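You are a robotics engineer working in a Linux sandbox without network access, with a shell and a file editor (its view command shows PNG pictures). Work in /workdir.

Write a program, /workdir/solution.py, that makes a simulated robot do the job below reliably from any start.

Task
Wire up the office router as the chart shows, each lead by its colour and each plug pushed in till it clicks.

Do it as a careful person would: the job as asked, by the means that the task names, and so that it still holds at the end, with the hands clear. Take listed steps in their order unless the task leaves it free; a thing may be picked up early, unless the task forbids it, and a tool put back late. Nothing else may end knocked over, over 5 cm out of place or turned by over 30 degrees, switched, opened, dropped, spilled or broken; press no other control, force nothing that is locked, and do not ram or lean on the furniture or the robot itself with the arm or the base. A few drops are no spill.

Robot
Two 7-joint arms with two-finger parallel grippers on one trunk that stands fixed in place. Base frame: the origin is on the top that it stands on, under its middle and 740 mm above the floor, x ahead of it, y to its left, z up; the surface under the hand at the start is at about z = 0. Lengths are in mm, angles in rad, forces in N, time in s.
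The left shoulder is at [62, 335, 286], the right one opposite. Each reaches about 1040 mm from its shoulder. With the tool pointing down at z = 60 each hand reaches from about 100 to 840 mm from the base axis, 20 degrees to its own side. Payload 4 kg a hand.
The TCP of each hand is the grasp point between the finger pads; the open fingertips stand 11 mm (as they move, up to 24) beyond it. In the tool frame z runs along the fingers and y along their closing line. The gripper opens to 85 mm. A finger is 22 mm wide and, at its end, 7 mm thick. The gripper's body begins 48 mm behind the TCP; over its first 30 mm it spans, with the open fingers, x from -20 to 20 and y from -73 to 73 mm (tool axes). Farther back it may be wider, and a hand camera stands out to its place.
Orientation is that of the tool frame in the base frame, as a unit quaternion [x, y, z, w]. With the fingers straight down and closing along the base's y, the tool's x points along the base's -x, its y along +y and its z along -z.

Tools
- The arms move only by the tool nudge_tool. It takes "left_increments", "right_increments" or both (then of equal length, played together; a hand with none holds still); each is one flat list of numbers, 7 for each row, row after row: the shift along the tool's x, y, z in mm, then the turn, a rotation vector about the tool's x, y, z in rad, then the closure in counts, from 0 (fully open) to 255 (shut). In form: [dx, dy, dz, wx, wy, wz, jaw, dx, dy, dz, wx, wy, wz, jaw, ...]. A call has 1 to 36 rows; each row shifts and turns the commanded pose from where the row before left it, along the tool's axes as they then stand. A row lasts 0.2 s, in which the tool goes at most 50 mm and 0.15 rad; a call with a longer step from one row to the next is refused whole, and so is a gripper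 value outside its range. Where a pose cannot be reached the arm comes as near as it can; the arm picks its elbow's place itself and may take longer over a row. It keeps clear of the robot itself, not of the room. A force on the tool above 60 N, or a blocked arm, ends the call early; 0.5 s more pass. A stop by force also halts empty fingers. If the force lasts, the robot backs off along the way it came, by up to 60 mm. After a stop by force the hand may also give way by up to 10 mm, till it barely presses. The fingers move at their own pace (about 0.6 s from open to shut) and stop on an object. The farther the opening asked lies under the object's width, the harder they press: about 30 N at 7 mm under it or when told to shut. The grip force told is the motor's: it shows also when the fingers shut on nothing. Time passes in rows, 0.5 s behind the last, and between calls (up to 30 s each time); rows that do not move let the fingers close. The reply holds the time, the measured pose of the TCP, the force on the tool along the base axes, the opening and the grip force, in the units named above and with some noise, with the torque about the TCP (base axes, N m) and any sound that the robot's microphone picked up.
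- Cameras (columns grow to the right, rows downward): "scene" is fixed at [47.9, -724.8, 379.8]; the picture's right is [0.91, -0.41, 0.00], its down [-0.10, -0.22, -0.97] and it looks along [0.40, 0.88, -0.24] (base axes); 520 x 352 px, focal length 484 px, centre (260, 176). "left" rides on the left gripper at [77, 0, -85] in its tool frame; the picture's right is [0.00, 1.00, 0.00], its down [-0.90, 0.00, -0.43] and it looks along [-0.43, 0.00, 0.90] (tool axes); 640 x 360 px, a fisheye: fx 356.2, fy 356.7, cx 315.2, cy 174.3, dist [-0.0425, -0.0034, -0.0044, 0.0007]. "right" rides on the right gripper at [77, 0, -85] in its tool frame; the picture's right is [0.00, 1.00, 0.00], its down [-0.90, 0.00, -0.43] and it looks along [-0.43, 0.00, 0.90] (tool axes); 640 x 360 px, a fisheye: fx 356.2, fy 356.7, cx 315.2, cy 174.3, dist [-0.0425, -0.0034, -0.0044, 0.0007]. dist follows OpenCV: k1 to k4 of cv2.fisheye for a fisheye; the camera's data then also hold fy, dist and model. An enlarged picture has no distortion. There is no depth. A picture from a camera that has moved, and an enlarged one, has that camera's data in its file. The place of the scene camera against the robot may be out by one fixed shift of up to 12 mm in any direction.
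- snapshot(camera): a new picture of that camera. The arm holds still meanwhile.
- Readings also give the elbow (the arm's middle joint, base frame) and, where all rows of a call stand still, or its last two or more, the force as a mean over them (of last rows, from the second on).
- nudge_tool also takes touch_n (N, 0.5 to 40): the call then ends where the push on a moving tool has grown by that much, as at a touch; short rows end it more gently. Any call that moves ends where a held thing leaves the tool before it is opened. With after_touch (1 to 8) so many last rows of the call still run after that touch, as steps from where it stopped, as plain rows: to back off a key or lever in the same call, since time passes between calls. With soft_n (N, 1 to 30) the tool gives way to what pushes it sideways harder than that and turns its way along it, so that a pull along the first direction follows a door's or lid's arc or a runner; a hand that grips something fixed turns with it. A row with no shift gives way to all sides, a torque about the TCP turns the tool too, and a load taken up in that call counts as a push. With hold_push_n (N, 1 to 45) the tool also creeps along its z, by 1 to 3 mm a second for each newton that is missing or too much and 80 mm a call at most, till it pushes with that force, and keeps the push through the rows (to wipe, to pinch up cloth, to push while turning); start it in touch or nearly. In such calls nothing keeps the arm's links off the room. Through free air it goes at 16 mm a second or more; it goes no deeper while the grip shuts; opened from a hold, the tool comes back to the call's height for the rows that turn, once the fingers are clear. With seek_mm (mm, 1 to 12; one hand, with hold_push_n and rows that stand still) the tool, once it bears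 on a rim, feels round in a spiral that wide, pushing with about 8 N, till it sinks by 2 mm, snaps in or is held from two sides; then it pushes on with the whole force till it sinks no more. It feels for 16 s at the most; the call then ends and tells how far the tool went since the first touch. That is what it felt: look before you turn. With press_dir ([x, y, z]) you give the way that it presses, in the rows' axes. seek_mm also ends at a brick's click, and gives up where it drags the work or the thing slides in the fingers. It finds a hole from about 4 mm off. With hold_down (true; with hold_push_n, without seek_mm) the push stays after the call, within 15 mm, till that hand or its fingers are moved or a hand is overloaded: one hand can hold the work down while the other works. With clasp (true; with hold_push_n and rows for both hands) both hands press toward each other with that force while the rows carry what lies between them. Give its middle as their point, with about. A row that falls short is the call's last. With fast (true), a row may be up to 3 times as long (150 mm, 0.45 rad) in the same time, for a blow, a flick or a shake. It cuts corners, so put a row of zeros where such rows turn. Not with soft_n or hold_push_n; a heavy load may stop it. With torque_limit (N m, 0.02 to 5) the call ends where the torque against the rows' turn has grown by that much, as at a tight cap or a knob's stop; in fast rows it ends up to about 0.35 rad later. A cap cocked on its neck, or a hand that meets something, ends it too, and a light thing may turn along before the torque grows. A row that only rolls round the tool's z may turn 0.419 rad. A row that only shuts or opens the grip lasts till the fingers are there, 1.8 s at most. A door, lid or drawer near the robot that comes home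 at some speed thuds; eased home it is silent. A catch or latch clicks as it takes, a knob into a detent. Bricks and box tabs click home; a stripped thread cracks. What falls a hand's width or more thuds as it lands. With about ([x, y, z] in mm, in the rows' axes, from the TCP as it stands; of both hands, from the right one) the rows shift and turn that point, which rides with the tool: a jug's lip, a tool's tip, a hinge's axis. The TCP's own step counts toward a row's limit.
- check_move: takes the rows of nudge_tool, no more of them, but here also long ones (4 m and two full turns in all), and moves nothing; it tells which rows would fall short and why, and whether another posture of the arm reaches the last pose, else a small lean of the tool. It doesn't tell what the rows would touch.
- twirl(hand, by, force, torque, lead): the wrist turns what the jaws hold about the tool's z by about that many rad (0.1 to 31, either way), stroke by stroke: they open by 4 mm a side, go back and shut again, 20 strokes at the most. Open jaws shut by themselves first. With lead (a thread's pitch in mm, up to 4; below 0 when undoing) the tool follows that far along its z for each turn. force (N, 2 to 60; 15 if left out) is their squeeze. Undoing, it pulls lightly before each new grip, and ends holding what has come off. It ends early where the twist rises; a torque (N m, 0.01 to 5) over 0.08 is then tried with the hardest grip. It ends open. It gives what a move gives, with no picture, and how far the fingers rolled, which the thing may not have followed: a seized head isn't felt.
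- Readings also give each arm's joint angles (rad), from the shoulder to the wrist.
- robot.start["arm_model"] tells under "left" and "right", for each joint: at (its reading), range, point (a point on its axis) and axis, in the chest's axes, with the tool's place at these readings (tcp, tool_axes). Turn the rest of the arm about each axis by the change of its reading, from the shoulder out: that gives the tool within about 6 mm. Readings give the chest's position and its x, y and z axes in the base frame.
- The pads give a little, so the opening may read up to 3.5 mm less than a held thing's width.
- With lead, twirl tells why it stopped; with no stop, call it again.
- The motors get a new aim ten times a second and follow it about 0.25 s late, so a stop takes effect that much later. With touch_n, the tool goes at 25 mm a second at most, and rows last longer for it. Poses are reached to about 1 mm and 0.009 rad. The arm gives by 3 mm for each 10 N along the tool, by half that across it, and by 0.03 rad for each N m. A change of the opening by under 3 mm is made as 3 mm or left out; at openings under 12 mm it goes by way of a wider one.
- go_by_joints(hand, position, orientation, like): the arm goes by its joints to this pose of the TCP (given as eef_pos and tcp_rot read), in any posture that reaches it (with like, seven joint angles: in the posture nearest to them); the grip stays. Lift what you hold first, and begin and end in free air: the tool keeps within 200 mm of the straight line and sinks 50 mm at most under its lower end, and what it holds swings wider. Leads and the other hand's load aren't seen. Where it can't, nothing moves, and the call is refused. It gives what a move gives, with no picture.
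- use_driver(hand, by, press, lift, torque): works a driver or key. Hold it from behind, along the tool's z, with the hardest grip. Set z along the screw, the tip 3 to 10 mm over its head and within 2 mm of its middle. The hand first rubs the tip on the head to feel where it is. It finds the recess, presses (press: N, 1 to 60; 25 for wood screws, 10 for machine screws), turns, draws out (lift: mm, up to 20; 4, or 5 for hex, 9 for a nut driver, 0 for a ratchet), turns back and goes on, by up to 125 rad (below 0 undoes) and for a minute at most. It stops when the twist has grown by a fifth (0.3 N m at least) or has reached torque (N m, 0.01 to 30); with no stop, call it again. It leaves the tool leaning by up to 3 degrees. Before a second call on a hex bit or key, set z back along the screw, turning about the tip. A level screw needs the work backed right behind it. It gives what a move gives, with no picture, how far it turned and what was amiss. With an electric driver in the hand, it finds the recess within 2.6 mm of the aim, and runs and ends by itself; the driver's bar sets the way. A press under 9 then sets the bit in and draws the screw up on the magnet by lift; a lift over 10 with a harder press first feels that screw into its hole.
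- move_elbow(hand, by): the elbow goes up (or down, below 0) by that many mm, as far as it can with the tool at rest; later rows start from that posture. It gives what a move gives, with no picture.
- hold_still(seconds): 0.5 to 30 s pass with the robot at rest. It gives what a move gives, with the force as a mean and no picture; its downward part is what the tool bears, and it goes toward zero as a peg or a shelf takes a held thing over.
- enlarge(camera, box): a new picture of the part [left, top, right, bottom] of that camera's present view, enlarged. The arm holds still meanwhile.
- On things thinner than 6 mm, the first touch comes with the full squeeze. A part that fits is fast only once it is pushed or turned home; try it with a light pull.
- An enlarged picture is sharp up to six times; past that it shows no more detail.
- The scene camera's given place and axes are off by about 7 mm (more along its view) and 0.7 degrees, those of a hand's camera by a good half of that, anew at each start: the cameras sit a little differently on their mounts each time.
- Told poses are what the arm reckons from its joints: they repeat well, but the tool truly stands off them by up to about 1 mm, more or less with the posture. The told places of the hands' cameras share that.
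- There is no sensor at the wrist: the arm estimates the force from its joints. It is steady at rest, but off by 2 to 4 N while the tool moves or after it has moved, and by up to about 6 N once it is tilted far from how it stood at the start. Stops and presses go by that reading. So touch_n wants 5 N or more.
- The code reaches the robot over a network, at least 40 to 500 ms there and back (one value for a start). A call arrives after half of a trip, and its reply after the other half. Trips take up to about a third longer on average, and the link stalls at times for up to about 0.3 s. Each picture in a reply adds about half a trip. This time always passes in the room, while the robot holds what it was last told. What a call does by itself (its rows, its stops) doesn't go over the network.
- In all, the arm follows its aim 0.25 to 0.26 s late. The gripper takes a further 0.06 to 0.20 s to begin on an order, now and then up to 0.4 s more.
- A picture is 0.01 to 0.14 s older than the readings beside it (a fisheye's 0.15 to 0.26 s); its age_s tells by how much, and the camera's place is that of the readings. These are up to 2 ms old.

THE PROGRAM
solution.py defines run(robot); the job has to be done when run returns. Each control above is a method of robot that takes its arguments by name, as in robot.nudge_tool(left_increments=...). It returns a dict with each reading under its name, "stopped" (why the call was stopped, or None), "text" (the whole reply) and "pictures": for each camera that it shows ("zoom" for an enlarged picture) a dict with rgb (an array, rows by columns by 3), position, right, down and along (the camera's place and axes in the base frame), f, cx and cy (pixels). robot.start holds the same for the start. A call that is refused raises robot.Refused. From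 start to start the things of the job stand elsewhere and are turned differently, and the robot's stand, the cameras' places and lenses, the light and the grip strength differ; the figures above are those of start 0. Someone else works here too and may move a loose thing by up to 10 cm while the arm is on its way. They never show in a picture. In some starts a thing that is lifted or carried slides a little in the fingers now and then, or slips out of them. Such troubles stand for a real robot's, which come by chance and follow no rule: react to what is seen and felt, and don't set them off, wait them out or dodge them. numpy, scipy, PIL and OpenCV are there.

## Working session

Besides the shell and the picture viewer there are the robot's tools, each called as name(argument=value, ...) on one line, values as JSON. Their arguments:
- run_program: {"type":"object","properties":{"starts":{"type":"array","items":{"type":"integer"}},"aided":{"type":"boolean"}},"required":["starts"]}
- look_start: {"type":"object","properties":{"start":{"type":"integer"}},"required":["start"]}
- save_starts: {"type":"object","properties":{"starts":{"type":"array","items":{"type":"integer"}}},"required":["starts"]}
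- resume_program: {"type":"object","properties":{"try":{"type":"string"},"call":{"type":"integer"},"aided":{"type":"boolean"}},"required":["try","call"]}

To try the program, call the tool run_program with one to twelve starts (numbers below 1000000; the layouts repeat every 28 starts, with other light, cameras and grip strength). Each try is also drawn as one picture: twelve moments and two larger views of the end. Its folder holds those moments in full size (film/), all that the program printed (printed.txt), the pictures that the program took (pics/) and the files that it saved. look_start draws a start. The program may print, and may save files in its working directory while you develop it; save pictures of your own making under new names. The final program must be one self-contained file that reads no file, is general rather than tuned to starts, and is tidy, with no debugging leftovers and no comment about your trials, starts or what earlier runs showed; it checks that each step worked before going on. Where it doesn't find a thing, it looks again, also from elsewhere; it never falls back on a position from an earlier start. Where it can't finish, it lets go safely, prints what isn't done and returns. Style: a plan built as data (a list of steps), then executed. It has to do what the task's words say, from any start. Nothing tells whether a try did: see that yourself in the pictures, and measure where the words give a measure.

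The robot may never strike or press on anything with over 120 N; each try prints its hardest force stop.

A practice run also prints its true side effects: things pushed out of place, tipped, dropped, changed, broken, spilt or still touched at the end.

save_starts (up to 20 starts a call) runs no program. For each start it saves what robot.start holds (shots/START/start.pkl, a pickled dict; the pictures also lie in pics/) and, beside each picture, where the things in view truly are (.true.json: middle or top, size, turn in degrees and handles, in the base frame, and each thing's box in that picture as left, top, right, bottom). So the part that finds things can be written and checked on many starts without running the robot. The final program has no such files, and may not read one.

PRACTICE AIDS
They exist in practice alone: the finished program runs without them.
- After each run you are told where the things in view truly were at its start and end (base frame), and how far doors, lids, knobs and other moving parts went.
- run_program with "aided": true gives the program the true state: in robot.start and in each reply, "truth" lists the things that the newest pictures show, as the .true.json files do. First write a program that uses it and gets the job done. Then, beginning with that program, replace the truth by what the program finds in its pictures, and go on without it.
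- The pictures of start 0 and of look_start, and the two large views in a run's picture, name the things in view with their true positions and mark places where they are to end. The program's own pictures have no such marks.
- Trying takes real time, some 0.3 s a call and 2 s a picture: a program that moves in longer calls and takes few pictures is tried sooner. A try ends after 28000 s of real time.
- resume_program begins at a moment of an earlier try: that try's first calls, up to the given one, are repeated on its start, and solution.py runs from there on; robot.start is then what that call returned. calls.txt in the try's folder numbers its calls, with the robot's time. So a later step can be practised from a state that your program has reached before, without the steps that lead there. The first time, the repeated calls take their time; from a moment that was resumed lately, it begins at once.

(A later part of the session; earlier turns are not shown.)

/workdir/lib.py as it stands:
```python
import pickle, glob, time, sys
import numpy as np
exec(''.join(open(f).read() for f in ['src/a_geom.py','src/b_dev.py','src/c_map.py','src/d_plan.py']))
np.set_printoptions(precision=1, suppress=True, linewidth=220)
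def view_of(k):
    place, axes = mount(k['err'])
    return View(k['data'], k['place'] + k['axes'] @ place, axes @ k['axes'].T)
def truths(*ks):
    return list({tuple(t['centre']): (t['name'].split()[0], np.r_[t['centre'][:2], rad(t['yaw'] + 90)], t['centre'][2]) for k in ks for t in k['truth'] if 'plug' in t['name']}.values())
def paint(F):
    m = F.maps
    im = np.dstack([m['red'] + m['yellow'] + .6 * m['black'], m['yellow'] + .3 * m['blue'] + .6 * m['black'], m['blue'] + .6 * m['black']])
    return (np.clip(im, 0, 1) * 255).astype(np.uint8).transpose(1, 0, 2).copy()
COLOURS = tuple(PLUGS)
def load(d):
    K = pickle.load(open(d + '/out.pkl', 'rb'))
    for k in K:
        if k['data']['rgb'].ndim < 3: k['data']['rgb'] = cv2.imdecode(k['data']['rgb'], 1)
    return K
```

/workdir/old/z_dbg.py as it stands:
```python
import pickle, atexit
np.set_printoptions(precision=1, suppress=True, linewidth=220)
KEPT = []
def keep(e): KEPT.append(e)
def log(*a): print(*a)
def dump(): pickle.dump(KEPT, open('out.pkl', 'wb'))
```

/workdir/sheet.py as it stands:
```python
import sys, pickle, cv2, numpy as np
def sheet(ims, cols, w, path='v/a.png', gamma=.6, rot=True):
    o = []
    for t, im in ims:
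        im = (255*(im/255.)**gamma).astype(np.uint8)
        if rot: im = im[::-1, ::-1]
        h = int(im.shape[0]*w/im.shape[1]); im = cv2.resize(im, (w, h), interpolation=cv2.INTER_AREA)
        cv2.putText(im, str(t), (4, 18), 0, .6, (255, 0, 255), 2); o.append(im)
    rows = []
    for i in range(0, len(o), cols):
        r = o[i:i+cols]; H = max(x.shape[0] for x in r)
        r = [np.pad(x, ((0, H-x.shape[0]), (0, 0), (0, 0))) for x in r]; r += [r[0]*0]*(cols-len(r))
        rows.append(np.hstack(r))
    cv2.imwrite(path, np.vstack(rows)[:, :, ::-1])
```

```bash
cd /workdir && cat src/a_geom.py src/c_map.py
```

```text
from collections import Counter, namedtuple
from functools import cache
from itertools import product

import cv2
import numpy as np
from scipy.optimize import least_squares, minimize
from scipy.spatial.transform import Rotation

UP = np.array([0.0, 0.0, 1.0])
rad = np.radians


def heading(yaw):
    return np.array([np.cos(yaw), np.sin(yaw), 0.0])


def wrap(angle):
    return (angle + np.pi) % (2 * np.pi) - np.pi


def attitude(yaw=0.0, tilt=0.0, roll=0.0):
    """Tool axes: fingers down, camera at the rear, fingertips swung ahead by tilt."""
    return Rotation.from_euler("ZXY", [yaw, roll, -tilt]).as_matrix() @ np.diag([-1.0, 1.0, -1.0])


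def sample(image, uv):
    """Bilinear values of a float image at the points uv (..., 2)."""
    flat = np.asarray(uv, np.float32).reshape(-1, 2)
    grid = np.resize(flat, (-(-len(flat) // 1024), 1024, 2))
    got = cv2.remap(image, grid, None, cv2.INTER_LINEAR, borderMode=cv2.BORDER_REPLICATE)
    return got.reshape(-1, *image.shape[2:])[:len(flat)].reshape(*uv.shape[:-1], *image.shape[2:])


def blur(image, sigma):
    return cv2.GaussianBlur(image, (0, 0), sigma)


class View:
    """A picture with its camera's place; the rows of axes are right, down and along."""

    def __init__(self, data, position, axes):
        self.data, self.position, self.axes = data, np.asarray(position, float), np.asarray(axes, float)
        self.rgb = data["rgb"].astype(np.float32)
        self.focal = np.array([data["f"], data.get("fy", data["f"])])
        self.centre = np.array([data["cx"], data["cy"]]) - 0.5
        self.dist = data.get("dist")

    def _stretch(self, angle):
        a = angle * angle
        return 1 + a * (self.dist[0] + a * (self.dist[1] + a * (self.dist[2] + a * self.dist[3])))

    def project(self, points):
        q = (points - self.position) @ self.axes.T
        if self.dist is None:
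            return self.centre + self.focal * q[..., :2] / np.maximum(q[..., 2:], 1e-3)
        off = np.maximum(np.hypot(q[..., :1], q[..., 1:2]), 1e-9)
        angle = np.arctan2(off, q[..., 2:])
        return self.centre + self.focal * q[..., :2] * angle * self._stretch(angle) / off

    def sees(self, points, margin=2):
        uv = self.project(points)
        return ((uv > margin) & (uv < np.array(self.rgb.shape[1::-1]) - 1 - margin)).all(-1)

    def at_height(self, points, z):
        """Where the lines of sight through the points meet the level z."""
        rays = points - self.position
        return self.position + rays * (z - self.position[2]) / rays[..., 2:]


MOUNT_PLACE = np.array([76.8, 0.0, -84.5])
MOUNT_AXES = np.array([[0, 1, 0], [-0.9026, 0, -0.4305], [-0.4305, 0, 0.9026]])


def mount(error):
    """A hand camera's place and axes in the tool frame, given its six mounting errors."""
    return MOUNT_PLACE + error[:3] @ MOUNT_AXES, Rotation.from_rotvec(error[3:]).as_matrix().T @ MOUNT_AXES


def edge_points(image, uv, normals, reach):
    """The steepest rise of the image along each normal, and how steep it is."""
    steps = np.linspace(-reach, reach, 41)
    line = uv[:, None] + steps[:, None] * normals[:, None]
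    rise = sample(image, line + normals[:, None]) - sample(image, line - normals[:, None])
    peak = rise.max(1)
    weight = np.clip(rise - 0.5 * peak[:, None], 0, None) + 1e-9
    return uv + normals * ((weight * steps).sum(1) / weight.sum(1))[:, None], peak


def pad_outline(gap):
    """Points on the open finger pads' outline in the tool frame, its direction and its outer side."""
    g, tip = gap / 2, 11.3
    edges = [([-11, g, tip - 6], [-11, g, tip - 35], [0, -1, 0], 24),
             ([-6, g, tip], [6, g, tip], [0, -1, 0], 12),
             ([10.07, g + 1, tip - 2.1], [10.07, g + 6, tip - 2.1], [0, 0, 1], 12),
             ([11, g + 8, tip - 4], [11, g + 8, tip - 9], [0, 1, 0], 6)]
    rows = [np.array([point, np.subtract(b, a), out]) * [1, side, 1]
            for side in (1, -1) for a, b, out, n in edges for point in np.linspace(a, b, n)]
    return np.moveaxis(np.array(rows), 1, 0)


def fit_mount(data, gap):
    """The camera's mounting errors from the outline of its own fingers, and the share of it that fits."""
    points, along, outward = pad_outline(gap)
    view = View(data, *mount(np.zeros(6)))
    uv = view.project(points)
    normals = (view.project(points + 0.01 * along) - uv)[:, ::-1] * [1, -1]
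    normals *= np.sign(((view.project(points + 0.1 * outward) - uv) * normals).sum(1))[:, None]
    normals /= np.linalg.norm(normals, axis=1)[:, None]
    grey = view.rgb.mean(2)
    soft = np.log(blur(grey, 1.5) + 15)
    shifts = np.mgrid[-13:13.1:0.8, -13:13.1:0.8, -22:22.1:2].reshape(3, -1).T
    tried = view.project(points[::2] - (shifts @ MOUNT_AXES)[:, None])
    contrast = sample(soft, tried + 3 * normals[::2]) - sample(soft, tried - 3 * normals[::2])
    error = np.r_[shifts[np.clip(contrast, -0.3, 0.5).mean(1).argmax()], 0, 0, 0]

    def outline(e):
        view.position, view.axes = mount(e)
        return view.project(points)

    for reach in (5, 3, 3):
        found, strength = edge_points(blur(grey, 0.6), outline(error), normals, reach)
        good = (strength > 6) & view.sees(points)

        def misfit(e):
            return np.r_[((outline(e) - found) * normals).sum(1)[good] / 0.4, e / [5, 5, 8, 0.005, 0.005, 0.005]]

        error = least_squares(misfit, error, loss="cauchy", x_scale=[1, 1, 1, 0.01, 0.01, 0.01]).x
    return error, (np.abs(misfit(error)[:-6]) < 1.5).sum() / len(points)
# A plug's body: its width, where it ends ahead of the plug's middle, how high above the middle its
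# edges run, where its end shows from behind, and the length of the nose that goes into the socket.
Plug = namedtuple("Plug", "width front edge shows nose")
POWER_PLUG, NETWORK_PLUG = Plug(13.0, 12.6, 4.0, 12.4, 10.0), Plug(14.0, 11.7, 5.5, 10.9, 13.0)
PLUGS = dict(black=POWER_PLUG, yellow=NETWORK_PLUG, blue=NETWORK_PLUG, red=NETWORK_PLUG)
PLUG_MIDDLE = 6.5
BOOT_END = 25.0


def frame(pose):
    """Rows: ahead, left and up of a pose (x, y, yaw)."""
    return np.array([heading(pose[2]), heading(pose[2] + np.pi / 2), UP])


def spot(pose, z=0.0):
    return np.array([pose[0], pose[1], z])


def shifted(pose, ahead=0.0, left=0.0, turn=0.0):
    return pose + [ahead, left, turn] @ frame(pose)


class ColourMap:
    """Pictures from one place laid on a level rectangle, as how much each point looks like each lead."""

    def __init__(self, views, pose, z, size, scale):
        self.eye, self.middle, self.axes, self.scale = views[0], spot(pose, z), frame(pose)[:2], scale
        self.half = np.array(size) / 2
        cols, rows = np.meshgrid(*(np.arange(n * scale) / scale - n / 2 for n in size))
        self.points = self.middle + np.dstack([cols, rows]) @ self.axes
        rgb, self.seen = np.zeros(self.points.shape, np.float32), np.zeros(cols.shape, bool)
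        white = np.median(np.vstack([view.rgb[::4, ::4].reshape(-1, 3) for view in views]), 0) + 1
        for view in views:
            fresh = view.sees(self.points) & ~self.seen
            rgb[fresh] = sample(view.rgb, view.project(self.points))[fresh] / white
            self.seen |= fresh
        rgb[~self.seen] = 1
        r, g, b = np.moveaxis(blur(rgb, 0.25 * scale + 0.15), 2, 0)
        self.light = np.maximum.reduce([r, g, b]) + 0.05
        table = cv2.medianBlur(np.clip(self.light * 120, 1, 255).astype(np.uint8), 41 * scale | 1) / np.float32(120)
        hues = dict(yellow=2 * g - b - np.maximum(r, g), red=r - g - np.abs(g - b), blue=b - np.maximum(r, g))
        self.tints = {name: hue / self.light for name, hue in hues.items()}
        self.maps = {name: self.level(tint - 0.04, 0.2) for name, tint in self.tints.items()}
        tinted = cv2.dilate(np.maximum.reduce(list(self.maps.values())), self.square(2))
        self.maps["black"] = self.level((1 - self.light / table - 0.15) * (1 - tinted), 0.3)

    def square(self, side):
        return np.ones((side * self.scale | 1,) * 2, np.uint8)

    def level(self, raw, weakest):
        """A map scaled to its strongest value nearby, so that an edge lies at one half."""
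        share = raw / np.maximum(cv2.dilate(raw, self.square(5)), weakest)
        return blur(np.clip(2 * share - 0.5, 0, 1), 0.4 * self.scale)

    def at(self, image, points):
        """The values of one of the maps where these points of the room show."""
        level = self.eye.at_height(points, self.middle[2])
        return sample(image, ((level - self.middle) @ self.axes.T + self.half) * self.scale)


@cache
def plug_probes(colour):
    """Points (ahead, left, up) on and round a plug's outline, its outer side there, how far above or below
    them the silhouette runs, and weights that give 1 for a clean silhouette."""
    plug = PLUGS[colour]
    outline = [([a, s * plug.width / 2], [0, s], plug.edge, 3) for a in np.arange(-11, 11, 3.0) for s in (1, -1)]
    outline += [([plug.front, b], [1, 0], plug.edge, 5) for b in (-4.5, -3.5, 3.5, 4.5)]
    outline += [([a, s * radius], [0, s], 0, 3)
                for a, radius in ((-19, 3.9), (-22, 3.5), (-25, 2.8), (-30, 2.2)) for s in (1, -1)]
    probes = [([*np.add(point, np.multiply(out, step)), 0], [*out, 0], rise, -np.sign(step) * weight)
              for point, out, rise, weight in outline for step in (-1.8, -0.9, 0.9, 2)]
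    points, outward, rises, weights = map(np.array, zip(*probes))
    return points, outward, rises, 2 * weights / np.abs(weights).sum()


def plug_scores(field, colour, pose, shifts=np.zeros((1, 3)), z=PLUG_MIDDLE):
    """How well the map shows a plug at a pose, for each shift along the pose's own axes."""
    probes, outward, rises, weights = plug_probes(colour)
    axes = frame(pose)
    facing = np.sign(outward @ axes @ (field.eye.position - spot(pose)))
    points = spot(pose, z) + (probes + shifts[:, None]) @ axes - np.outer(facing * rises, UP)
    return field.at(field.maps[colour], points) @ weights


def find_plugs(field, colour, allowed, count=6):
    """The likeliest plugs of a colour that lie on the table where allowed, as (score, pose), best first."""
    bulk = blur(cv2.morphologyEx(field.maps[colour], cv2.MORPH_CLOSE, field.square(11)), 4.0 * field.scale) * allowed
    shifts = np.mgrid[-6:16:2, -2:2.1:1, 0:1].reshape(3, -1).T
    found = []
    while len(found) < count and bulk.max() > 0.3:
        peak = field.points[np.unravel_index(bulk.argmax(), bulk.shape)]
        bulk[np.linalg.norm(field.points - peak, axis=2) < 15] = 0
        poses = [np.r_[peak[:2], yaw] for yaw in rad(np.arange(-180, 180, 10))]
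        scores = np.array([plug_scores(field, colour, pose, shifts) for pose in poses])
        turn, shift = np.unravel_index(scores.argmax(), scores.shape)
        pose = poses[turn] + shifts[shift] @ frame(poses[turn])
        best = minimize(lambda p: -plug_scores(field, colour, p)[0], pose, method="Nelder-Mead",
                        options=dict(initial_simplex=pose + np.diag([1, 1, 0.08, 0])[:, :3], xatol=0.01, fatol=1e-3))
        found.append((-best.fun, best.x))
    found.sort(key=lambda item: -item[0])
    return [item for i, item in enumerate(found)
            if all(np.hypot(*(item[1] - other[1])[:2]) > 13 for other in found[:i])]


def cord_points(field, colour, allowed):
    """The points of the map that show a lead, without specks and slivers of shadow."""
    mask = ((field.maps[colour] > 0.5) & allowed).astype(np.uint8)
    _, labels, stats, _ = cv2.connectedComponentsWithStats(cv2.morphologyEx(mask, cv2.MORPH_OPEN, np.ones((2, 2))))
    large = (stats[:, cv2.CC_STAT_AREA] > 90 * field.scale ** 2)[labels] & (labels > 0)
    step = 2 * field.scale
    return field.points[::step, ::step][large[::step, ::step]]


def trace_cord(field, colour, pose, length=180, step=3.0):
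    """Follow a cord back from its plug, across the gaps where others lie on it: poses that face the plug,
    where the cord shows."""
    turns = rad(np.arange(-12, 13, 3))
    paths, scores = shifted(pose, -BOOT_END)[None, None], np.zeros(1)
    for _ in range(int(length / step)):
        yaw = paths[:, -1, 2:] + turns
        x, y = paths[:, -1, :1] - step * np.cos(yaw), paths[:, -1, 1:2] - step * np.sin(yaw)
        seen = field.at(field.maps[colour], np.dstack([x, y, np.full(x.shape, 3.0)]))
        totals, tips = (scores[:, None] + seen - 12 * turns ** 2).ravel(), np.dstack([x, y, yaw]).reshape(-1, 3)
        rank = np.argsort(-totals)
        rank = rank[np.sort(np.unique(np.round(tips[rank] * [1, 1, 12]), axis=0, return_index=True)[1])][:60]
        paths, scores = np.concatenate([paths[rank // len(turns)], tips[rank, None]], 1), totals[rank]
    shows = field.at(field.maps[colour], np.c_[paths[0, :, :2], np.full(len(paths[0]), 3.0)]) > 0.5
    shows[0] = True
    return paths[0, shows]


def plug_in_fingers(view, colour, pose, z):
    """For a plug thought to be held at a pose: how far ahead of that it sits (None if its edge does not
    show), and how much of the room between the fingers shows something else."""
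    plug = PLUGS[colour]
    field = ColourMap([view], pose, z + plug.edge, (60, 18), 3)
    ahead, left = np.moveaxis((field.points - field.middle) @ field.axes.T, 2, 0)
    other = np.any([(tint > 0.25) & (tint * field.light > 0.3) for name, tint in field.tints.items() if name != colour], 0)
    if colour == "black":
        body = -np.log(field.light)
    else:
        body = np.clip(field.tints[colour], 0, None)
        other |= (body < 0.08) & (np.abs(left) < 5) & (np.abs(ahead + 2) < 7)
    other = other[np.abs(ahead + 2) < 9].mean()
    ahead, body = ahead[0] - plug.shows, body[np.abs(left[:, 0]) < 4].mean(0)
    fall = np.convolve(body, [-1, -1, -1, 0, 1, 1, 1], "same") * (np.abs(ahead) < 8)
    return ahead[np.argmax(fall > 0.55 * fall.max())] if fall.max() > 0.55 else None, other
```

```bash
cd /workdir && cat src/d_plan.py src/e_hand.py src/z_dbg.py; cat show.py
```

```text
CORD_LENGTH = 400.0
STAGING_ROW = 50.0
Lead = namedtuple("Lead", "colour ends seated homes cord tails")
Move = namedtuple("Move", "colour end start goal seat crowding")


def likely_cord(a, b):
    """Points along the cord between plugs at two poses: the smooth curve of the right length."""
    t = np.linspace(0, 1, 50)[:, None]
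    handle = np.linspace(20, 300, 15)[:, None, None]
    (p, u), (q, v) = [(pose[:2] - BOOT_END * heading(pose[2])[:2], heading(pose[2])[:2]) for pose in (a, b)]
    curves = p + (q - p) * t * t * (3 - 2 * t) - 3 * handle * t * (1 - t) * ((1 - t) * u + t * v)
    return curves[np.abs(np.linalg.norm(np.diff(curves, axis=1), axis=2).sum(1) - CORD_LENGTH).argmin()]


def cord_heights(cord, sockets):
    """How high a cord hangs: it sinks from each seated plug to the table."""
    far = np.min([np.linalg.norm(cord - pose[:2], axis=1) for pose in sockets] + [np.full(len(cord), 999)], 0)
    return np.interp(far, [60, 170], [SOCKET_Z, 3])


def obstacles(cord, ends, seated):
    """A lead as points x, y, with the room that the fingers need round each: higher up they are wider."""
    heights = cord_heights(cord, [pose for pose, held in zip(ends, seated) if held])
    plugs = [[*(spot(pose) + a * heading(pose[2]))[:2], 40 if held else 27]
             for pose, held in zip(ends, seated) for a in (-15, 0, 15)]
    return np.vstack([np.c_[cord, np.interp(heights, [4, 12, SOCKET_Z], [6, 22, 34])], plugs])


def crowding(pose, points, own, doubt):
    """How badly obstacles would be in the way of gripping a plug at a pose; 1 is touching."""
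    ahead, left = frame(pose)[:2, :2] @ (points[:, :2] - pose[:2]).T
    clear = np.hypot(ahead - np.clip(ahead, -10, 8), left) - points[:, 2]
    if own:
        clear[(np.abs(left) < 16) & (ahead > -90) & (ahead < 32)] = 999
    return np.exp(-max(clear.min(), -0.5 * doubt) / doubt)


def stations(lead, end):
    """Where a plug can be: where it is, on the table in a row before the devices, and last in its socket."""
    now, home = lead.ends[end], lead.homes[end]
    if lead.seated[end]:
        return [home]
    low, high = sorted([now[1], home[1]])
    shifts = [s for s in np.arange(-400, 400, 20) if low - 70 < home[1] + s < high + 70]
    row = [shifted(home, -STAGING_ROW, s) for s in shifts]
    return [now] + [pose for pose in row if np.linalg.norm((pose - now) * [1, 1, 50]) > 30] + [home]


def plan_moves(leads, handled, width=300):
    """The cheapest list of moves that seats every plug without burying or crossing any on the way.
    The more often a plug has been handled, the more it costs to set it down again."""
    places = [stations(lead, end) for lead in leads for end in (0, 1)]
    last = np.array([len(row) - 1 for row in places])
    tolls = np.array([1.5 * handled[lead.colour, end] for lead in leads for end in (0, 1)])
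    crowd, strain = {}, []
    for m, lead in enumerate(leads):
        lefts, rights = places[2 * m], places[2 * m + 1]
        apart = np.array(lefts)[:, None, :2] - np.array(rights)[None, :, :2]
        strain.append(np.clip((70 - apart[..., 1]) / 30, 0, 3) ** 2
                      + np.clip((np.linalg.norm(apart, axis=2) - 245) / 45, 0, None) ** 2)
        for i, row in enumerate(places):
            crowd[i, m] = np.zeros((len(row), len(lefts), len(rights)))
        for j, k in np.ndindex(len(lefts), len(rights)):
            ends, moved = (lefts[j], rights[k]), j or k
            points = obstacles(likely_cord(*ends) if moved else lead.cord, ends, [j, k] == last[2 * m:2 * m + 2])
            for i, row in enumerate(places):
                for n, pose in enumerate(row[:-1]):
                    crowd[i, m][n, j, k] = crowding(pose, points, i // 2 == m, 10.0 if moved else 4.0)

    def crowded(states):
        return np.transpose([sum(crowd[i, m][states[:, i], states[:, 2 * m], states[:, 2 * m + 1]]
                                 for m in range(len(leads))) for i in range(len(places))])

    actions = np.array([(i, n) for i in range(len(places)) for n in range(1, last[i] + 1)], int).reshape(-1, 2)
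    states, costs, paths = np.zeros((1, len(places)), int), np.zeros(1), [[]]
    best_cost, best = np.inf, []
    while len(states):
        before = crowded(states)
        at = states[:, actions[:, 0]]
        parent, action = np.nonzero((at == 0) | ((actions[:, 1] == last[actions[:, 0]]) & (at != actions[:, 1])))
        (plug, goal), rows = actions[action].T, np.arange(len(parent))
        after = states[parent]
        after[rows, plug] = goal
        ahead = crowded(after)
        spans = np.array([table[after[:, 2 * m], after[:, 2 * m + 1]] for m, table in enumerate(strain)])
        cost = (costs[parent] + 1 + 5 * before[parent, plug] + 3 * ahead[rows, plug] + spans[plug // 2, rows]
                + tolls[plug] * (goal != last[plug]))
        least = cost + (after != last).sum(1)
        rank = np.argsort(least + 1.5 * ahead.sum(1))
        rank = rank[least[rank] < best_cost]
        rank = rank[np.sort(np.unique(after[rank], axis=0, return_index=True)[1])][:width]
        paths = [paths[parent[r]] + [(plug[r], states[parent[r], plug[r]], goal[r], before[parent[r], plug[r]])] for r in rank]
        states, costs = after[rank], cost[rank]
        for state, total, path in zip(states, costs, paths):
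            if (state == last).all():
                best_cost, best = total, path
    return [Move(leads[i // 2].colour, i % 2, places[i][a], places[i][b], b == last[i], c) for i, a, b, c in best]


def plan_tugs(leads, move, face, tried):
    """Ways to draw a plug into the open by its cord, as (cost, grip pose, end pose), cheapest first."""
    own = next(lead for lead in leads if lead.colour == move.colour)
    mine = obstacles(own.cord, own.ends, own.seated)
    others = np.vstack([obstacles(lead.cord, lead.ends, lead.seated) for lead in leads if lead is not own])
    high = others[others[:, 2] > 15]
    ways = []
    for hold in own.tails[move.end][3::3]:
        plug = frame(hold) @ (move.start - hold)
        fresh = sum(np.exp(-np.hypot(*(hold - old)[:2]) / 20) for old in tried)
        grip = crowding(hold, others, False, 4.0) + crowding(hold, mine, True, 4.0) + fresh
        for turn, length in product(rad([0, 30, -30, 60, -60]), (45, 75, 110)):
            end = shifted(shifted(hold, turn=turn), -length)
            lies = shifted(end, *plug)
            swept = max(crowding(pose, high, False, 6.0) for pose in np.linspace(hold, end, 5))
            astray = max(lies[0] - face + 60, face - 260 - end[0], 0) / 30
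            cost = (4 * grip + 3 * crowding(lies, others, False, 10.0) + 2 * swept + astray
                    + plug[0] / 150 + length / 200 + 0.4 * abs(turn) + 0.5 * abs(wrap(lies[2])))
            ways.append((cost, hold, end))
    return sorted(ways, key=lambda way: way[0])
SHOULDER = np.array([62.0, 335.0, 286.0])
WRIST_BEHIND = 310.0
TIPS_BEYOND = 24.0
TRAVEL_Z, SWING_Z = 150.0, 280.0
POSTURE = [0.2, 0.6, -0.6, 1.0, 0.1, 1.9, 2.2]


class Setback(Exception):
    """A step did not work; what to do next is planned from a new look."""


class Hand:
    """One arm: keeps the pose it was last told to take, and its camera's true mount."""

    def __init__(self, robot, side):
        self.robot, self.side, self.sign = robot, side, 1 if side == "left" else -1
        self.jaw, self.mount_error, self.fronts = 0, np.zeros(6), {}
        self._read(robot.start)
        self.aim, self.aim_axes = self.place, self.axes

    def _read(self, reply):
        self.place = np.array(reply[self.side + "_eef_pos"], float)
        self.axes = Rotation.from_quat(reply[self.side + "_tcp_rot"]).as_matrix()
        self.force = np.array(reply.get(self.side + "_mean force", reply[self.side + "_wrist_force"]), float)
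        self.gap = reply[self.side + "_finger_gap"]
        self.clicked = any(word in str(reply.get("heard")) for word in ("snap", "click"))

    def _rows(self, stations, step, turn):
        """Straight runs through the stations (place, axes), as rows of increments."""
        rows, place, axes = [], self.aim, self.aim_axes
        for goal, goal_axes in stations:
            spin = Rotation.from_matrix(axes.T @ goal_axes).as_rotvec()
            n = max(1, int(np.ceil(max(np.linalg.norm(goal - place) / step, np.linalg.norm(spin) / turn))))
            for i in range(n):
                now = axes @ Rotation.from_rotvec(spin * i / n).as_matrix()
                rows.append([*(now.T @ (goal - place) / n), *(spin / n), self.jaw])
            place, axes = goal, goal_axes
        return rows

    def _increments(self, rows):
        return {self.side + "_increments": [float(value) for row in rows for value in row]}

    def reaches(self, stations):
        return "fall short" not in self.robot.check_move(**self._increments(self._rows(stations, 100, 0.5)))["text"]

    def move(self, place=None, axes=None, opening=None, step=40.0, turn=0.12, rest=0, **options):
        """Go straight to a pose; False if the arm was stopped or fell short."""
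        place = self.aim if place is None else np.array(place, float)
        axes = self.aim_axes if axes is None else axes
        if opening is not None:
            self.jaw = int(round(255 * (1 - opening / 85.0)))
        rows = self._rows([(place, axes)], step, turn) + [[0] * 6 + [self.jaw]] * rest
        for first in range(0, len(rows), 36):
            reply = self.robot.nudge_tool(**self._increments(rows[first:first + 36]), **options)
            self._read(reply)
            if reply["stopped"] or "out of reach" in reply["text"]:
                self.aim = self.place
                if not np.allclose(axes, self.aim_axes) or not reply["stopped"]:
                    self.aim_axes = self.axes
                return False
        self.aim, self.aim_axes = place, axes
        return True

    def go(self, *pose, **options):
        if not self.move(*pose, **options):
            raise Setback(f"the {self.side} hand did not get where it was sent")

    def rise(self, **options):
        self.move(spot(self.aim, max(TRAVEL_Z, self.aim[2])), **options)

    def swing(self, place, axes):
        """Go high over the desk by the joints, with open fingers; this restores the arm's usual posture."""
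        if self.jaw or self.aim[2] < SWING_Z:
            self.move(spot((self.aim + place) / 2, max(SWING_Z, self.aim[2])), opening=85)
        try:
            reply = self.robot.go_by_joints(hand=self.side, position=[float(value) for value in place], like=POSTURE,
                                            orientation=Rotation.from_matrix(axes).as_quat().tolist())
        except self.robot.Refused:
            return self.go(place, axes, rest=2)
        self._read(reply)
        self.aim, self.aim_axes = (self.place, self.axes) if reply["stopped"] else (np.array(place, float), axes)

    def settle(self, across, tolerance=0.35):
        """Trim the arm's own error along the given directions."""
        goal = self.aim
        for _ in range(4):
            error = across.T @ across @ (goal - self.place)
            if np.linalg.norm(error) < tolerance:
                break
            self.aim = goal - 0.8 * error
            self.move(goal)

    def _view(self, data):
        place, axes = mount(self.mount_error)
        return View(data, self.place + self.axes @ place, axes @ self.axes.T)

    def look(self, box=None):
        """A picture with the camera's true place; the tool's axes come finer from it than from the readings."""
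        if box is None:
            data = self.robot.snapshot(camera=self.side)["pictures"][self.side]
        else:
            data = self.robot.enlarge(camera=self.side, box=[int(value) for value in box])["pictures"]["zoom"]
        self.axes = np.array([data["right"], data["down"], data["along"]]).T @ MOUNT_AXES
        return self._view(data)

    def look_at(self, point, size):
        """An enlarged picture of the square of that many pixels round a point."""
        view = self._view(self.robot.start["pictures"][self.side])
        u, v = np.clip(view.project(np.asarray(point, float)), size / 2, np.array(view.rgb.shape[1::-1]) - size / 2)
        return self.look([u - size / 2, v - size / 2, u + size / 2, v + size / 2])

    def strain(self, place, axes):
        """How far a pose lies outside the arm's easy range: by the wrist's distance, and by its last joint."""
        wrist = place - WRIST_BEHIND * axes[:, 2] - SHOULDER * [1, self.sign, 1]
        span = np.linalg.norm(wrist)
        twist = self.sign * (np.arctan2(wrist[1], wrist[0]) - np.arctan2(-axes[0, 1], axes[1, 1]))
        return max(262 - span, span - 690, 0) / 10 + max(twist + 0.15, 0) / 0.15


def gripper_outline(opening):
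    """Points on the outside of the fingers and of the gripper's body, in the tool frame."""
    back = np.arange(0, 130, 6.0)
    thick = np.interp(back, [30, 38, 55, 60, 96, 102], [11, 16, 17, 23, 23, 41])
    wide = np.interp(back, [12, 18, 45, 55, 100], [*(opening / 2 + np.array([9, 16, 28, 34])), 68])
    return np.vstack([np.c_[x * thick, y * wide, TIPS_BEYOND - back] for x in (1, -1) for y in np.linspace(-1, 1, 7)])


def intrusion(place, axes, opening, fronts):
    """How deep the gripper would come into the devices, with a little room to spare."""
    points, deepest = place + gripper_outline(opening) @ axes.T, 0
    for name, front in fronts.items():
        ahead, left, up = frame(front) @ (points - spot(front)).T
        inside = np.minimum.reduce([ahead, DEVICES[name]["width"] / 2 - np.abs(left), DEVICES[name]["height"] - up])
        deepest = max(deepest, inside.max() + 1.5)
    return deepest

# ---- development recorder ----
import pickle, traceback
np.set_printoptions(precision=1, suppress=True, linewidth=220)
LOG, KEPT, STACK = [], [], ['']
def log(*a): LOG.append('  ' * (len(STACK) - 1) + ' '.join(str(x) for x in a))
def brief(x):
    if isinstance(x, Hand): return x.side
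    if isinstance(x, Move): return 'Move(%s%d %s->%s %s %.2f)' % (x.colour, x.end, x.start * [1, 1, 57.3], x.goal[:2], 'SEAT' if x.seat else 'stage', x.crowding)
    if isinstance(x, Grasp): return 'Grasp(%s t%d r%d)' % (x.hand.side, round(np.degrees(x.tilt)), round(np.degrees(x.turn)))
    if isinstance(x, Lead): return '%s %s' % (x.colour[:3], ' '.join('in' if s else str(e * [1, 1, 57.3]) for e, s in zip(x.ends, x.seated)))
    if isinstance(x, (list, tuple)): return '[' + ', '.join(brief(y) for y in x) + ']'
    if isinstance(x, float): return '%.2f' % x
    return str(x)
def traced(owner, name, args=True):
    f = owner[name] if isinstance(owner, dict) else getattr(owner, name)
    def g(*a, **k):
        log('>' + name, brief(a[1:]) if args else ''); STACK.append(name)
        try: r = f(*a, **k)
        except Setback as e: log('!!', e); raise
        finally: STACK.pop()
        if r is not None: log('=' + name, brief(r))
        return r
    if isinstance(owner, dict): owner[name] = g
    else: setattr(owner, name, g)
for n in [n for n in vars(Job) if n in 'calibrate find_fronts measure_fronts survey choose_grasp carry inspect insert push let_go press tug right_up'.split()]: traced(Job, n, n not in ('choose_grasp', 'tug'))
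traced(globals(), 'plan_moves', False); traced(globals(), 'plug_in_fingers', False)
_look = Hand.look
def look(self, box=None):
    v = _look(self, box)
    d = dict(v.data); d['rgb'] = cv2.imencode('.png', d['rgb'])[1]
    KEPT.append(dict(tag=STACK[-1], side=self.side, data=d, place=self.place, axes=self.axes, err=self.mount_error, gap=self.gap, truth=self.robot.truth))
    T = [t for t in self.robot.truth or [] if 'plug' in t['name'] and (STACK[-1] == 'survey' or np.linalg.norm((t['centre'] - self.place)[:2]) < 30)]
    log('pic', len(KEPT) - 1, 'T:' if T else '', ' '.join('%s(%d,%d,%d,%d,%d)' % (t['name'][:3], *t['centre'], t['yaw'] + 90, t['tilt']) for t in T))
    return v
Hand.look = look
class Recorder:
    def __init__(self, robot): self.r, self.start, self.Refused, self.truth, self.n = robot, robot.start, robot.Refused, None, 0
    def __getattr__(self, name):
        def call(**k):
            self.n += 1
            try: r = getattr(self.r, name)(**k)
            except self.Refused as e: log('#%d REFUSED' % self.n, name, str(e)[:200]); raise
            if r['pictures']: self.truth = r.get('truth')
            s = k.get('hand') or ('left' if 'left_increments' in k else 'right')
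            if name == 'check_move':
                if 'fall short' in r['text']: log('#%d check' % self.n, r['text'][:200])
            elif s + '_eef_pos' in r:
                log('#%d %.0fs' % (self.n, r['time']), s[0], np.array(r[s + '_eef_pos']), 'F', np.array(r[s + '_wrist_force']), 'g', r[s + '_finger_gap'], r.get('heard') or '', (r['stopped'] or '')[:110],
                    [l[:200] for l in r['text'].split('\n') if 'out of reach' in l] or '', 'J', np.array(r[s + '_joint angles']))
            return r
        return call
_run = run
def run(robot):
    try: _run(Recorder(robot))
    except Exception: print(traceback.format_exc())
    finally:
        pickle.dump(KEPT, open('out.pkl', 'wb')); open('log.txt', 'w').write('\n'.join(LOG))
# show.py run  [s = surveys | list of picture numbers]
from lib import *
from sheet import sheet
d = 'runs/' + sys.argv[1]; K = load(d)
def top(i):
    views = [view_of(K[i]), view_of(K[i + 1])]
    X, Y = np.meshgrid(np.arange(470, 130, -1.), np.arange(400, -400, -1.), indexing='ij')
    P = np.dstack([X, Y, np.full(X.shape, 10.)]); im = np.zeros(P.shape, np.float32)
    for v in views:
        s = v.sees(P); im[s] = sample(v.rgb, v.project(P))[s]
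    return im
if sys.argv[2] == 's':
    idx = [i for i, k in enumerate(K) if k['tag'] == 'survey'][::2]
    a, b = (int(x) for x in sys.argv[3:5]) if len(sys.argv) > 3 else (0, 15)
    sheet([(i, top(i)) for i in idx[a:b]], 3, 520, rot=False)
else:
    ids = [int(x) for x in sys.argv[2:]]
    sheet([((i, K[i]['tag']), K[i]['data']['rgb']) for i in ids], min(5, len(ids)), 300 if len(ids) > 3 else 450)
```

```bash
cd /workdir && ls runs | tail -30; python3 brief.py -a '014_start36' | cut -c1-200 | head -120
```

```text
009_start7
010_start1
010_start10
010_start14
010_start15
010_start2
010_start21
010_start24
010_start26
010_start27
010_start3
010_start5
010_start8
011_start0
011_start7
012_start1
012_start14
012_start2
012_start3
012_start5
012_start8
013_start15
013_start21
013_start5
014_start32
014_start34
014_start36
014_start52
014_start54
014_start55
== runs/014_start36
24 carries 8 presses
carry [(yellow1 [389.9 174.2 -5.9]->[432. 44.2] SEAT 0.00), (right t0 r0)] #35 i(-0.57,0.00) i(-0.57,0.01) t snap
carry [(black0 [382.4 -16.1 -2.7]->[381. 142.3] stage 0.17), (right t0 r0)] #64 i(0.27,0.00)
carry [(black1 [ 383.5 -125.3 -18.1]->[431.1 87.2] SEAT 0.17), (right t0 r0)] #82 i(-0.73,0.00) i(-0.40,0.00) t snap
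carry [(red1 [ 382.9 -158.5 -25.3]->[ 432.3 -289.5] SEAT 0.00), (right t13 r0)] #111 i(0.77,0.00) i(0.77,0.00) snap
carry [(red0 [406.8 10.2 13.7]->[ 381.9 -108.8] stage 1.66), (right t0 r0)] #138 i(1.43,0.00)
carry [(red0 [ 393.4 -105.3 -24. ]->[ 381.9 -128.8] stage 0.00), (right t0 r0)] #156 i(0.10,0.00)
carry [(red0 [ 386.6 -128.7 -27.6]->[ 381.8 -148.8] stage 0.00), (right t0 r0)] #174 i(0.10,0.00)
carry [(red0 [ 386. -148.9 -31.7]->[ 381.9 -128.8] stage 0.00), (right t0 r0)] #195 i(0.77,0.00)
carry [(yellow0 [402.1 279.1 35.3]->[381.9 156.3] stage 0.45), (right t13 r0)] #219 i(1.10,0.00)
carry [(yellow0 [382.5 156.4 -3. ]->[431.9 196.2] SEAT 0.00), (right t0 r0)] #237 i(-0.57,0.00) i(-0.57,0.00) snap
carry #264 [(black0 [317.3 77.2 59. ]->[431.1 242.2] SEAT 1.66), (left t0 r0)] i(0.60,0.00) i(0.27,0.00) t i(0.27,0.00) t i(0.27,0.00) i(-0.07,0.00) t i(-0.40,0.00) t i(-0.40,0.00) t !! the black plug
carry [(blue0 [307.2 -77.8 3.6]->[431.9 -5.8] SEAT 0.15), (left t0 r0)] #358 i(0.10,0.00) i(0.10,0.00) t snap
carry [(black0 [381.8 240.7 28.2]->[431.1 242.2] SEAT 0.27), (left t0 r0)] #389 i(-0.40,0.00) i(-0.40,0.00) t i(-0.73,0.00) t i(-0.73,0.00) t snap i(-0.40,0.00) snap
carry [(red0 [314. 54.8 87.3]->[431.9 -48.8] SEAT 3.32), (left t0 r0)] #452 i(3.43,0.00) i(3.10,0.00) t i(3.10,0.00) t i(3.10,0.00) t i(2.77,0.00) t i(2.77,0.00) t i(2.77,0.00) t !! the red plug did n
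carry [(red0 [386.3 -48.6 37. ]->[431.9 -48.8] SEAT 0.31), (left t0 r0)] #559 i(0.77,0.00) i(0.77,0.00) t i(0.43,0.00) t i(0.43,0.00) t i(-0.23,0.00) i(-0.23,0.00) t i(-0.23,0.00) t !! the red plug di
tug [(red0 [303.7 -73.4 18. ]->[259.7 -64.1] stage 0.32), (left t0 r0)] #659
carry [(red0 [336.4 -63.8 42.6]->[431.9 -48.8] SEAT 0.00), (left t0 r0)] #674 i(-0.23,0.00) i(-0.23,0.00) t i(-0.23,0.00) t i(-0.57,0.00) i(-0.57,0.00) t i(-0.57,0.00) t i(-0.57,0.00) t !! the red plu
carry [(red0 [384.2 -49.7 32.8]->[431.9 -48.8] SEAT 0.20), (left t0 r0)] #766 i(-0.57,0.00) i(-0.90,0.00) t i(-0.90,0.00) t i(-1.23,0.00) t i(-0.90,0.00) t i(-1.23,0.00) t i(-1.23,0.00) t !! the red p
tug [(red0 [269.7 -98. 75.1]->[ 258.1 -141.5] stage 0.20), (left t0 r0)] #865
carry [(red0 [363.9 -74.4 47.4]->[431.9 -48.8] SEAT 0.00), (left t0 r0)] #880 i(-0.23,0.00) i(-0.23,0.00) t i(-0.23,0.00) t i(-0.23,0.00) t i(-0.57,0.00) t i(-0.57,0.00) t i(-0.57,0.00) t !! the red p
carry [(red0 [384.4 -49.8 34. ]->[431.9 -48.8] SEAT 0.21), (left t0 r0)] #973 i(0.10,0.00) i(-0.23,0.00) t i(-0.23,0.00) t i(-0.23,0.00) t i(-0.57,0.00) t i(-0.57,0.00) t i(-0.57,0.00) t !! the red pl
tug [(red0 [347.5 -71.2 15.5]->[275.2 -91.2] stage 0.23), (left t0 r0)] #1076
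carry [(red0 [314. -75.6 32.4]->[431.9 -48.8] SEAT 0.00), (left t0 r0)] #1091 i(0.43,0.00) i(0.43,0.00) t i(0.10,0.00) t i(0.10,0.00) t i(-0.23,0.00) i(-0.23,0.00) t i(-0.23,0.00) t !! the red plug di
carry [(red0 [383.5 -50.9 22.9]->[431.9 -48.8] SEAT 0.11), (left t0 r0)] #1186 i(0.43,0.00) i(0.43,0.00) i(0.10,0.00) t i(0.10,0.00) t i(-0.23,0.00) t i(-0.57,0.00) t i(-0.23,0.00) t !! the red plug d
tug [(red0 [ 256.9 -164.6 85.4]->[ 253.3 -209.4] stage 0.11), (left t0 r0)] #1284
carry [(red0 [376.6 -75.2 38. ]->[431.9 -48.8] SEAT 0.00), (left t0 r0)] #1299 i(-0.57,0.00) i(-0.90,0.00) snap
carry [(blue1 [ 321.9 -191.2 -44.3]->[ 432. -169.7] SEAT 0.50), (left t13 r0)] #1328 i(3.10,0.00) i(2.77,0.00) t i(3.10,0.00) t i(2.77,0.00) t i(2.77,0.00) t i(2.77,0.00) t i(2.77,0.00) t !! the blue 
carry [(blue1 [ 384. -171.5 -7.1]->[ 432. -169.7] SEAT 0.00), (left t13 r0)] #1439 i(0.10,0.00) i(0.10,0.00) t snap
press [blue, 1] #1465
press [red, 0] #1477
press [blue, 0] #1489
press [black, 0] #1501
press [red, 1] #1512
press [yellow, 1] #1531
press [black, 1] #1543
press [yellow, 0] #1559
```

```bash
cd /workdir && grep -n "pic " runs/014_start36/log.txt | grep -i "red(" | grep -v "yel(" | cut -c1-160 | head -90
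```

```text
10:  pic 2 T: bla(385,-125,7,1,90) red(387,-160,7,2,90)
15:  pic 4 T: red(387,-160,7,2,90)
32:  pic 10 T: red(387,-160,7,2,90)
168:  pic 28 T: red(385,-158,7,-25,90)
173:    pic 29 T: red(385,-158,7,-25,90)
183:      pic 30 T: red(387,-290,36,0,90)
212:  pic 33 T: red(409,11,7,13,90)
217:    pic 34 T: red(409,11,7,13,90)
241:  pic 37 T: red(395,-105,8,-24,84)
246:    pic 38 T: red(394,-105,8,-25,84)
270:  pic 41 T: red(387,-127,9,-29,78)
275:    pic 42 T: red(387,-127,9,-29,78)
302:  pic 47 T: red(387,-148,9,-33,78)
307:    pic 48 T: red(387,-148,9,-34,78)
700:  pic 91 T: red(316,58,10,86,75)
705:    pic 92 T: red(316,58,9,86,79)
715:      pic 93 T: red(387,-48,39,1,79)
737:      pic 94 T: red(406,-48,39,0,79)
756:      pic 95 T: red(407,-48,36,0,79)
779:      pic 96 T: red(406,-48,40,0,79)
798:      pic 97 T: red(407,-45,39,0,79)
820:      pic 98 T: red(407,-50,39,0,79)
857:  pic 101 T: red(388,-48,8,37,85)
862:    pic 102 T: red(388,-48,8,36,85)
872:      pic 103 T: red(387,-49,37,0,85)
892:      pic 104 T: red(407,-48,36,0,85)
908:      pic 105 T: red(407,-48,35,0,85)
930:      pic 106 T: red(405,-48,40,0,85)
950:      pic 107 T: red(406,-46,37,0,85)
969:      pic 108 T: red(407,-50,38,0,85)
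1029:  pic 113 T: red(338,-64,8,42,85)
1034:    pic 114 T: red(338,-65,8,41,85)
1044:      pic 115 T: red(388,-48,37,0,85)
1062:      pic 116 T: red(406,-48,35,0,86)
1077:      pic 117 T: red(408,-48,35,0,86)
1096:      pic 118 T: red(409,-47,39,0,85)
1115:      pic 119 T: red(408,-45,37,0,85)
1133:      pic 120 T: red(408,-50,37,0,85)
1171:  pic 123 T: red(386,-50,8,32,85)
1176:    pic 124 T: red(386,-50,8,32,85)
1186:      pic 125 T: red(388,-48,36,1,85)
1204:      pic 126 T: red(408,-47,37,0,85)
1222:      pic 127 T: red(409,-47,34,0,84)
1244:      pic 128 T: red(408,-49,38,0,85)
1263:      pic 129 T: red(408,-46,35,0,84)
1282:      pic 130 T: red(409,-50,36,0,85)
1342:  pic 135 T: red(366,-74,7,47,86)
1347:    pic 136 T: red(366,-74,7,47,87)
1357:      pic 137 T: red(388,-48,36,0,87)
1376:      pic 138 T: red(407,-48,36,0,87)
1392:      pic 139 T: red(408,-47,35,0,87)
1414:      pic 140 T: red(408,-49,40,0,86)
1432:      pic 141 T: red(408,-45,36,0,86)
1449:      pic 142 T: red(408,-50,36,0,85)
1485:  pic 145 T: red(387,-50,8,33,85)
1490:    pic 146 T: red(387,-50,8,33,85)
1500:      pic 147 T: red(387,-48,37,0,85)
1522:      pic 148 T: red(406,-48,36,0,85)
1538:      pic 149 T: red(407,-47,35,0,85)
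1558:      pic 150 T: red(406,-48,40,0,85)
1580:      pic 151 T: red(406,-45,36,0,85)
1601:      pic 152 T: red(407,-51,37,0,85)
1660:  pic 157 T: red(317,-76,8,32,82)
1665:    pic 158 T: red(318,-76,8,32,83)
1675:      pic 159 T: red(387,-48,37,0,83)
1695:      pic 160 T: red(405,-49,37,0,85)
1713:      pic 161 T: red(407,-48,36,0,85)
1734:      pic 162 T: red(405,-48,42,0,85)
1752:      pic 163 T: red(405,-46,38,0,85)
1768:      pic 164 T: red(407,-50,38,0,85)
1805:  pic 167 T: red(386,-51,7,23,86)
1810:    pic 168 T: red(386,-51,7,23,86)
1820:      pic 169 T: red(388,-48,37,0,86)
1841:      pic 170 T: red(408,-49,37,0,87)
1860:      pic 171 T: red(408,-47,35,0,87)
1878:      pic 172 T: red(408,-49,40,0,85)
1896:      pic 173 T: red(407,-47,37,0,85)
1915:      pic 174 T: red(408,-50,37,0,85)
1975:  pic 179 T: red(379,-75,7,38,88)
1980:    pic 180 T: red(378,-75,7,37,88)
1990:      pic 181 T: red(388,-47,36,0,88)
```

```bash
cd /workdir && python3 show.py 014_start36 29 34 48 92 93 102 103 115 137 181
```

```text
(no output)
```

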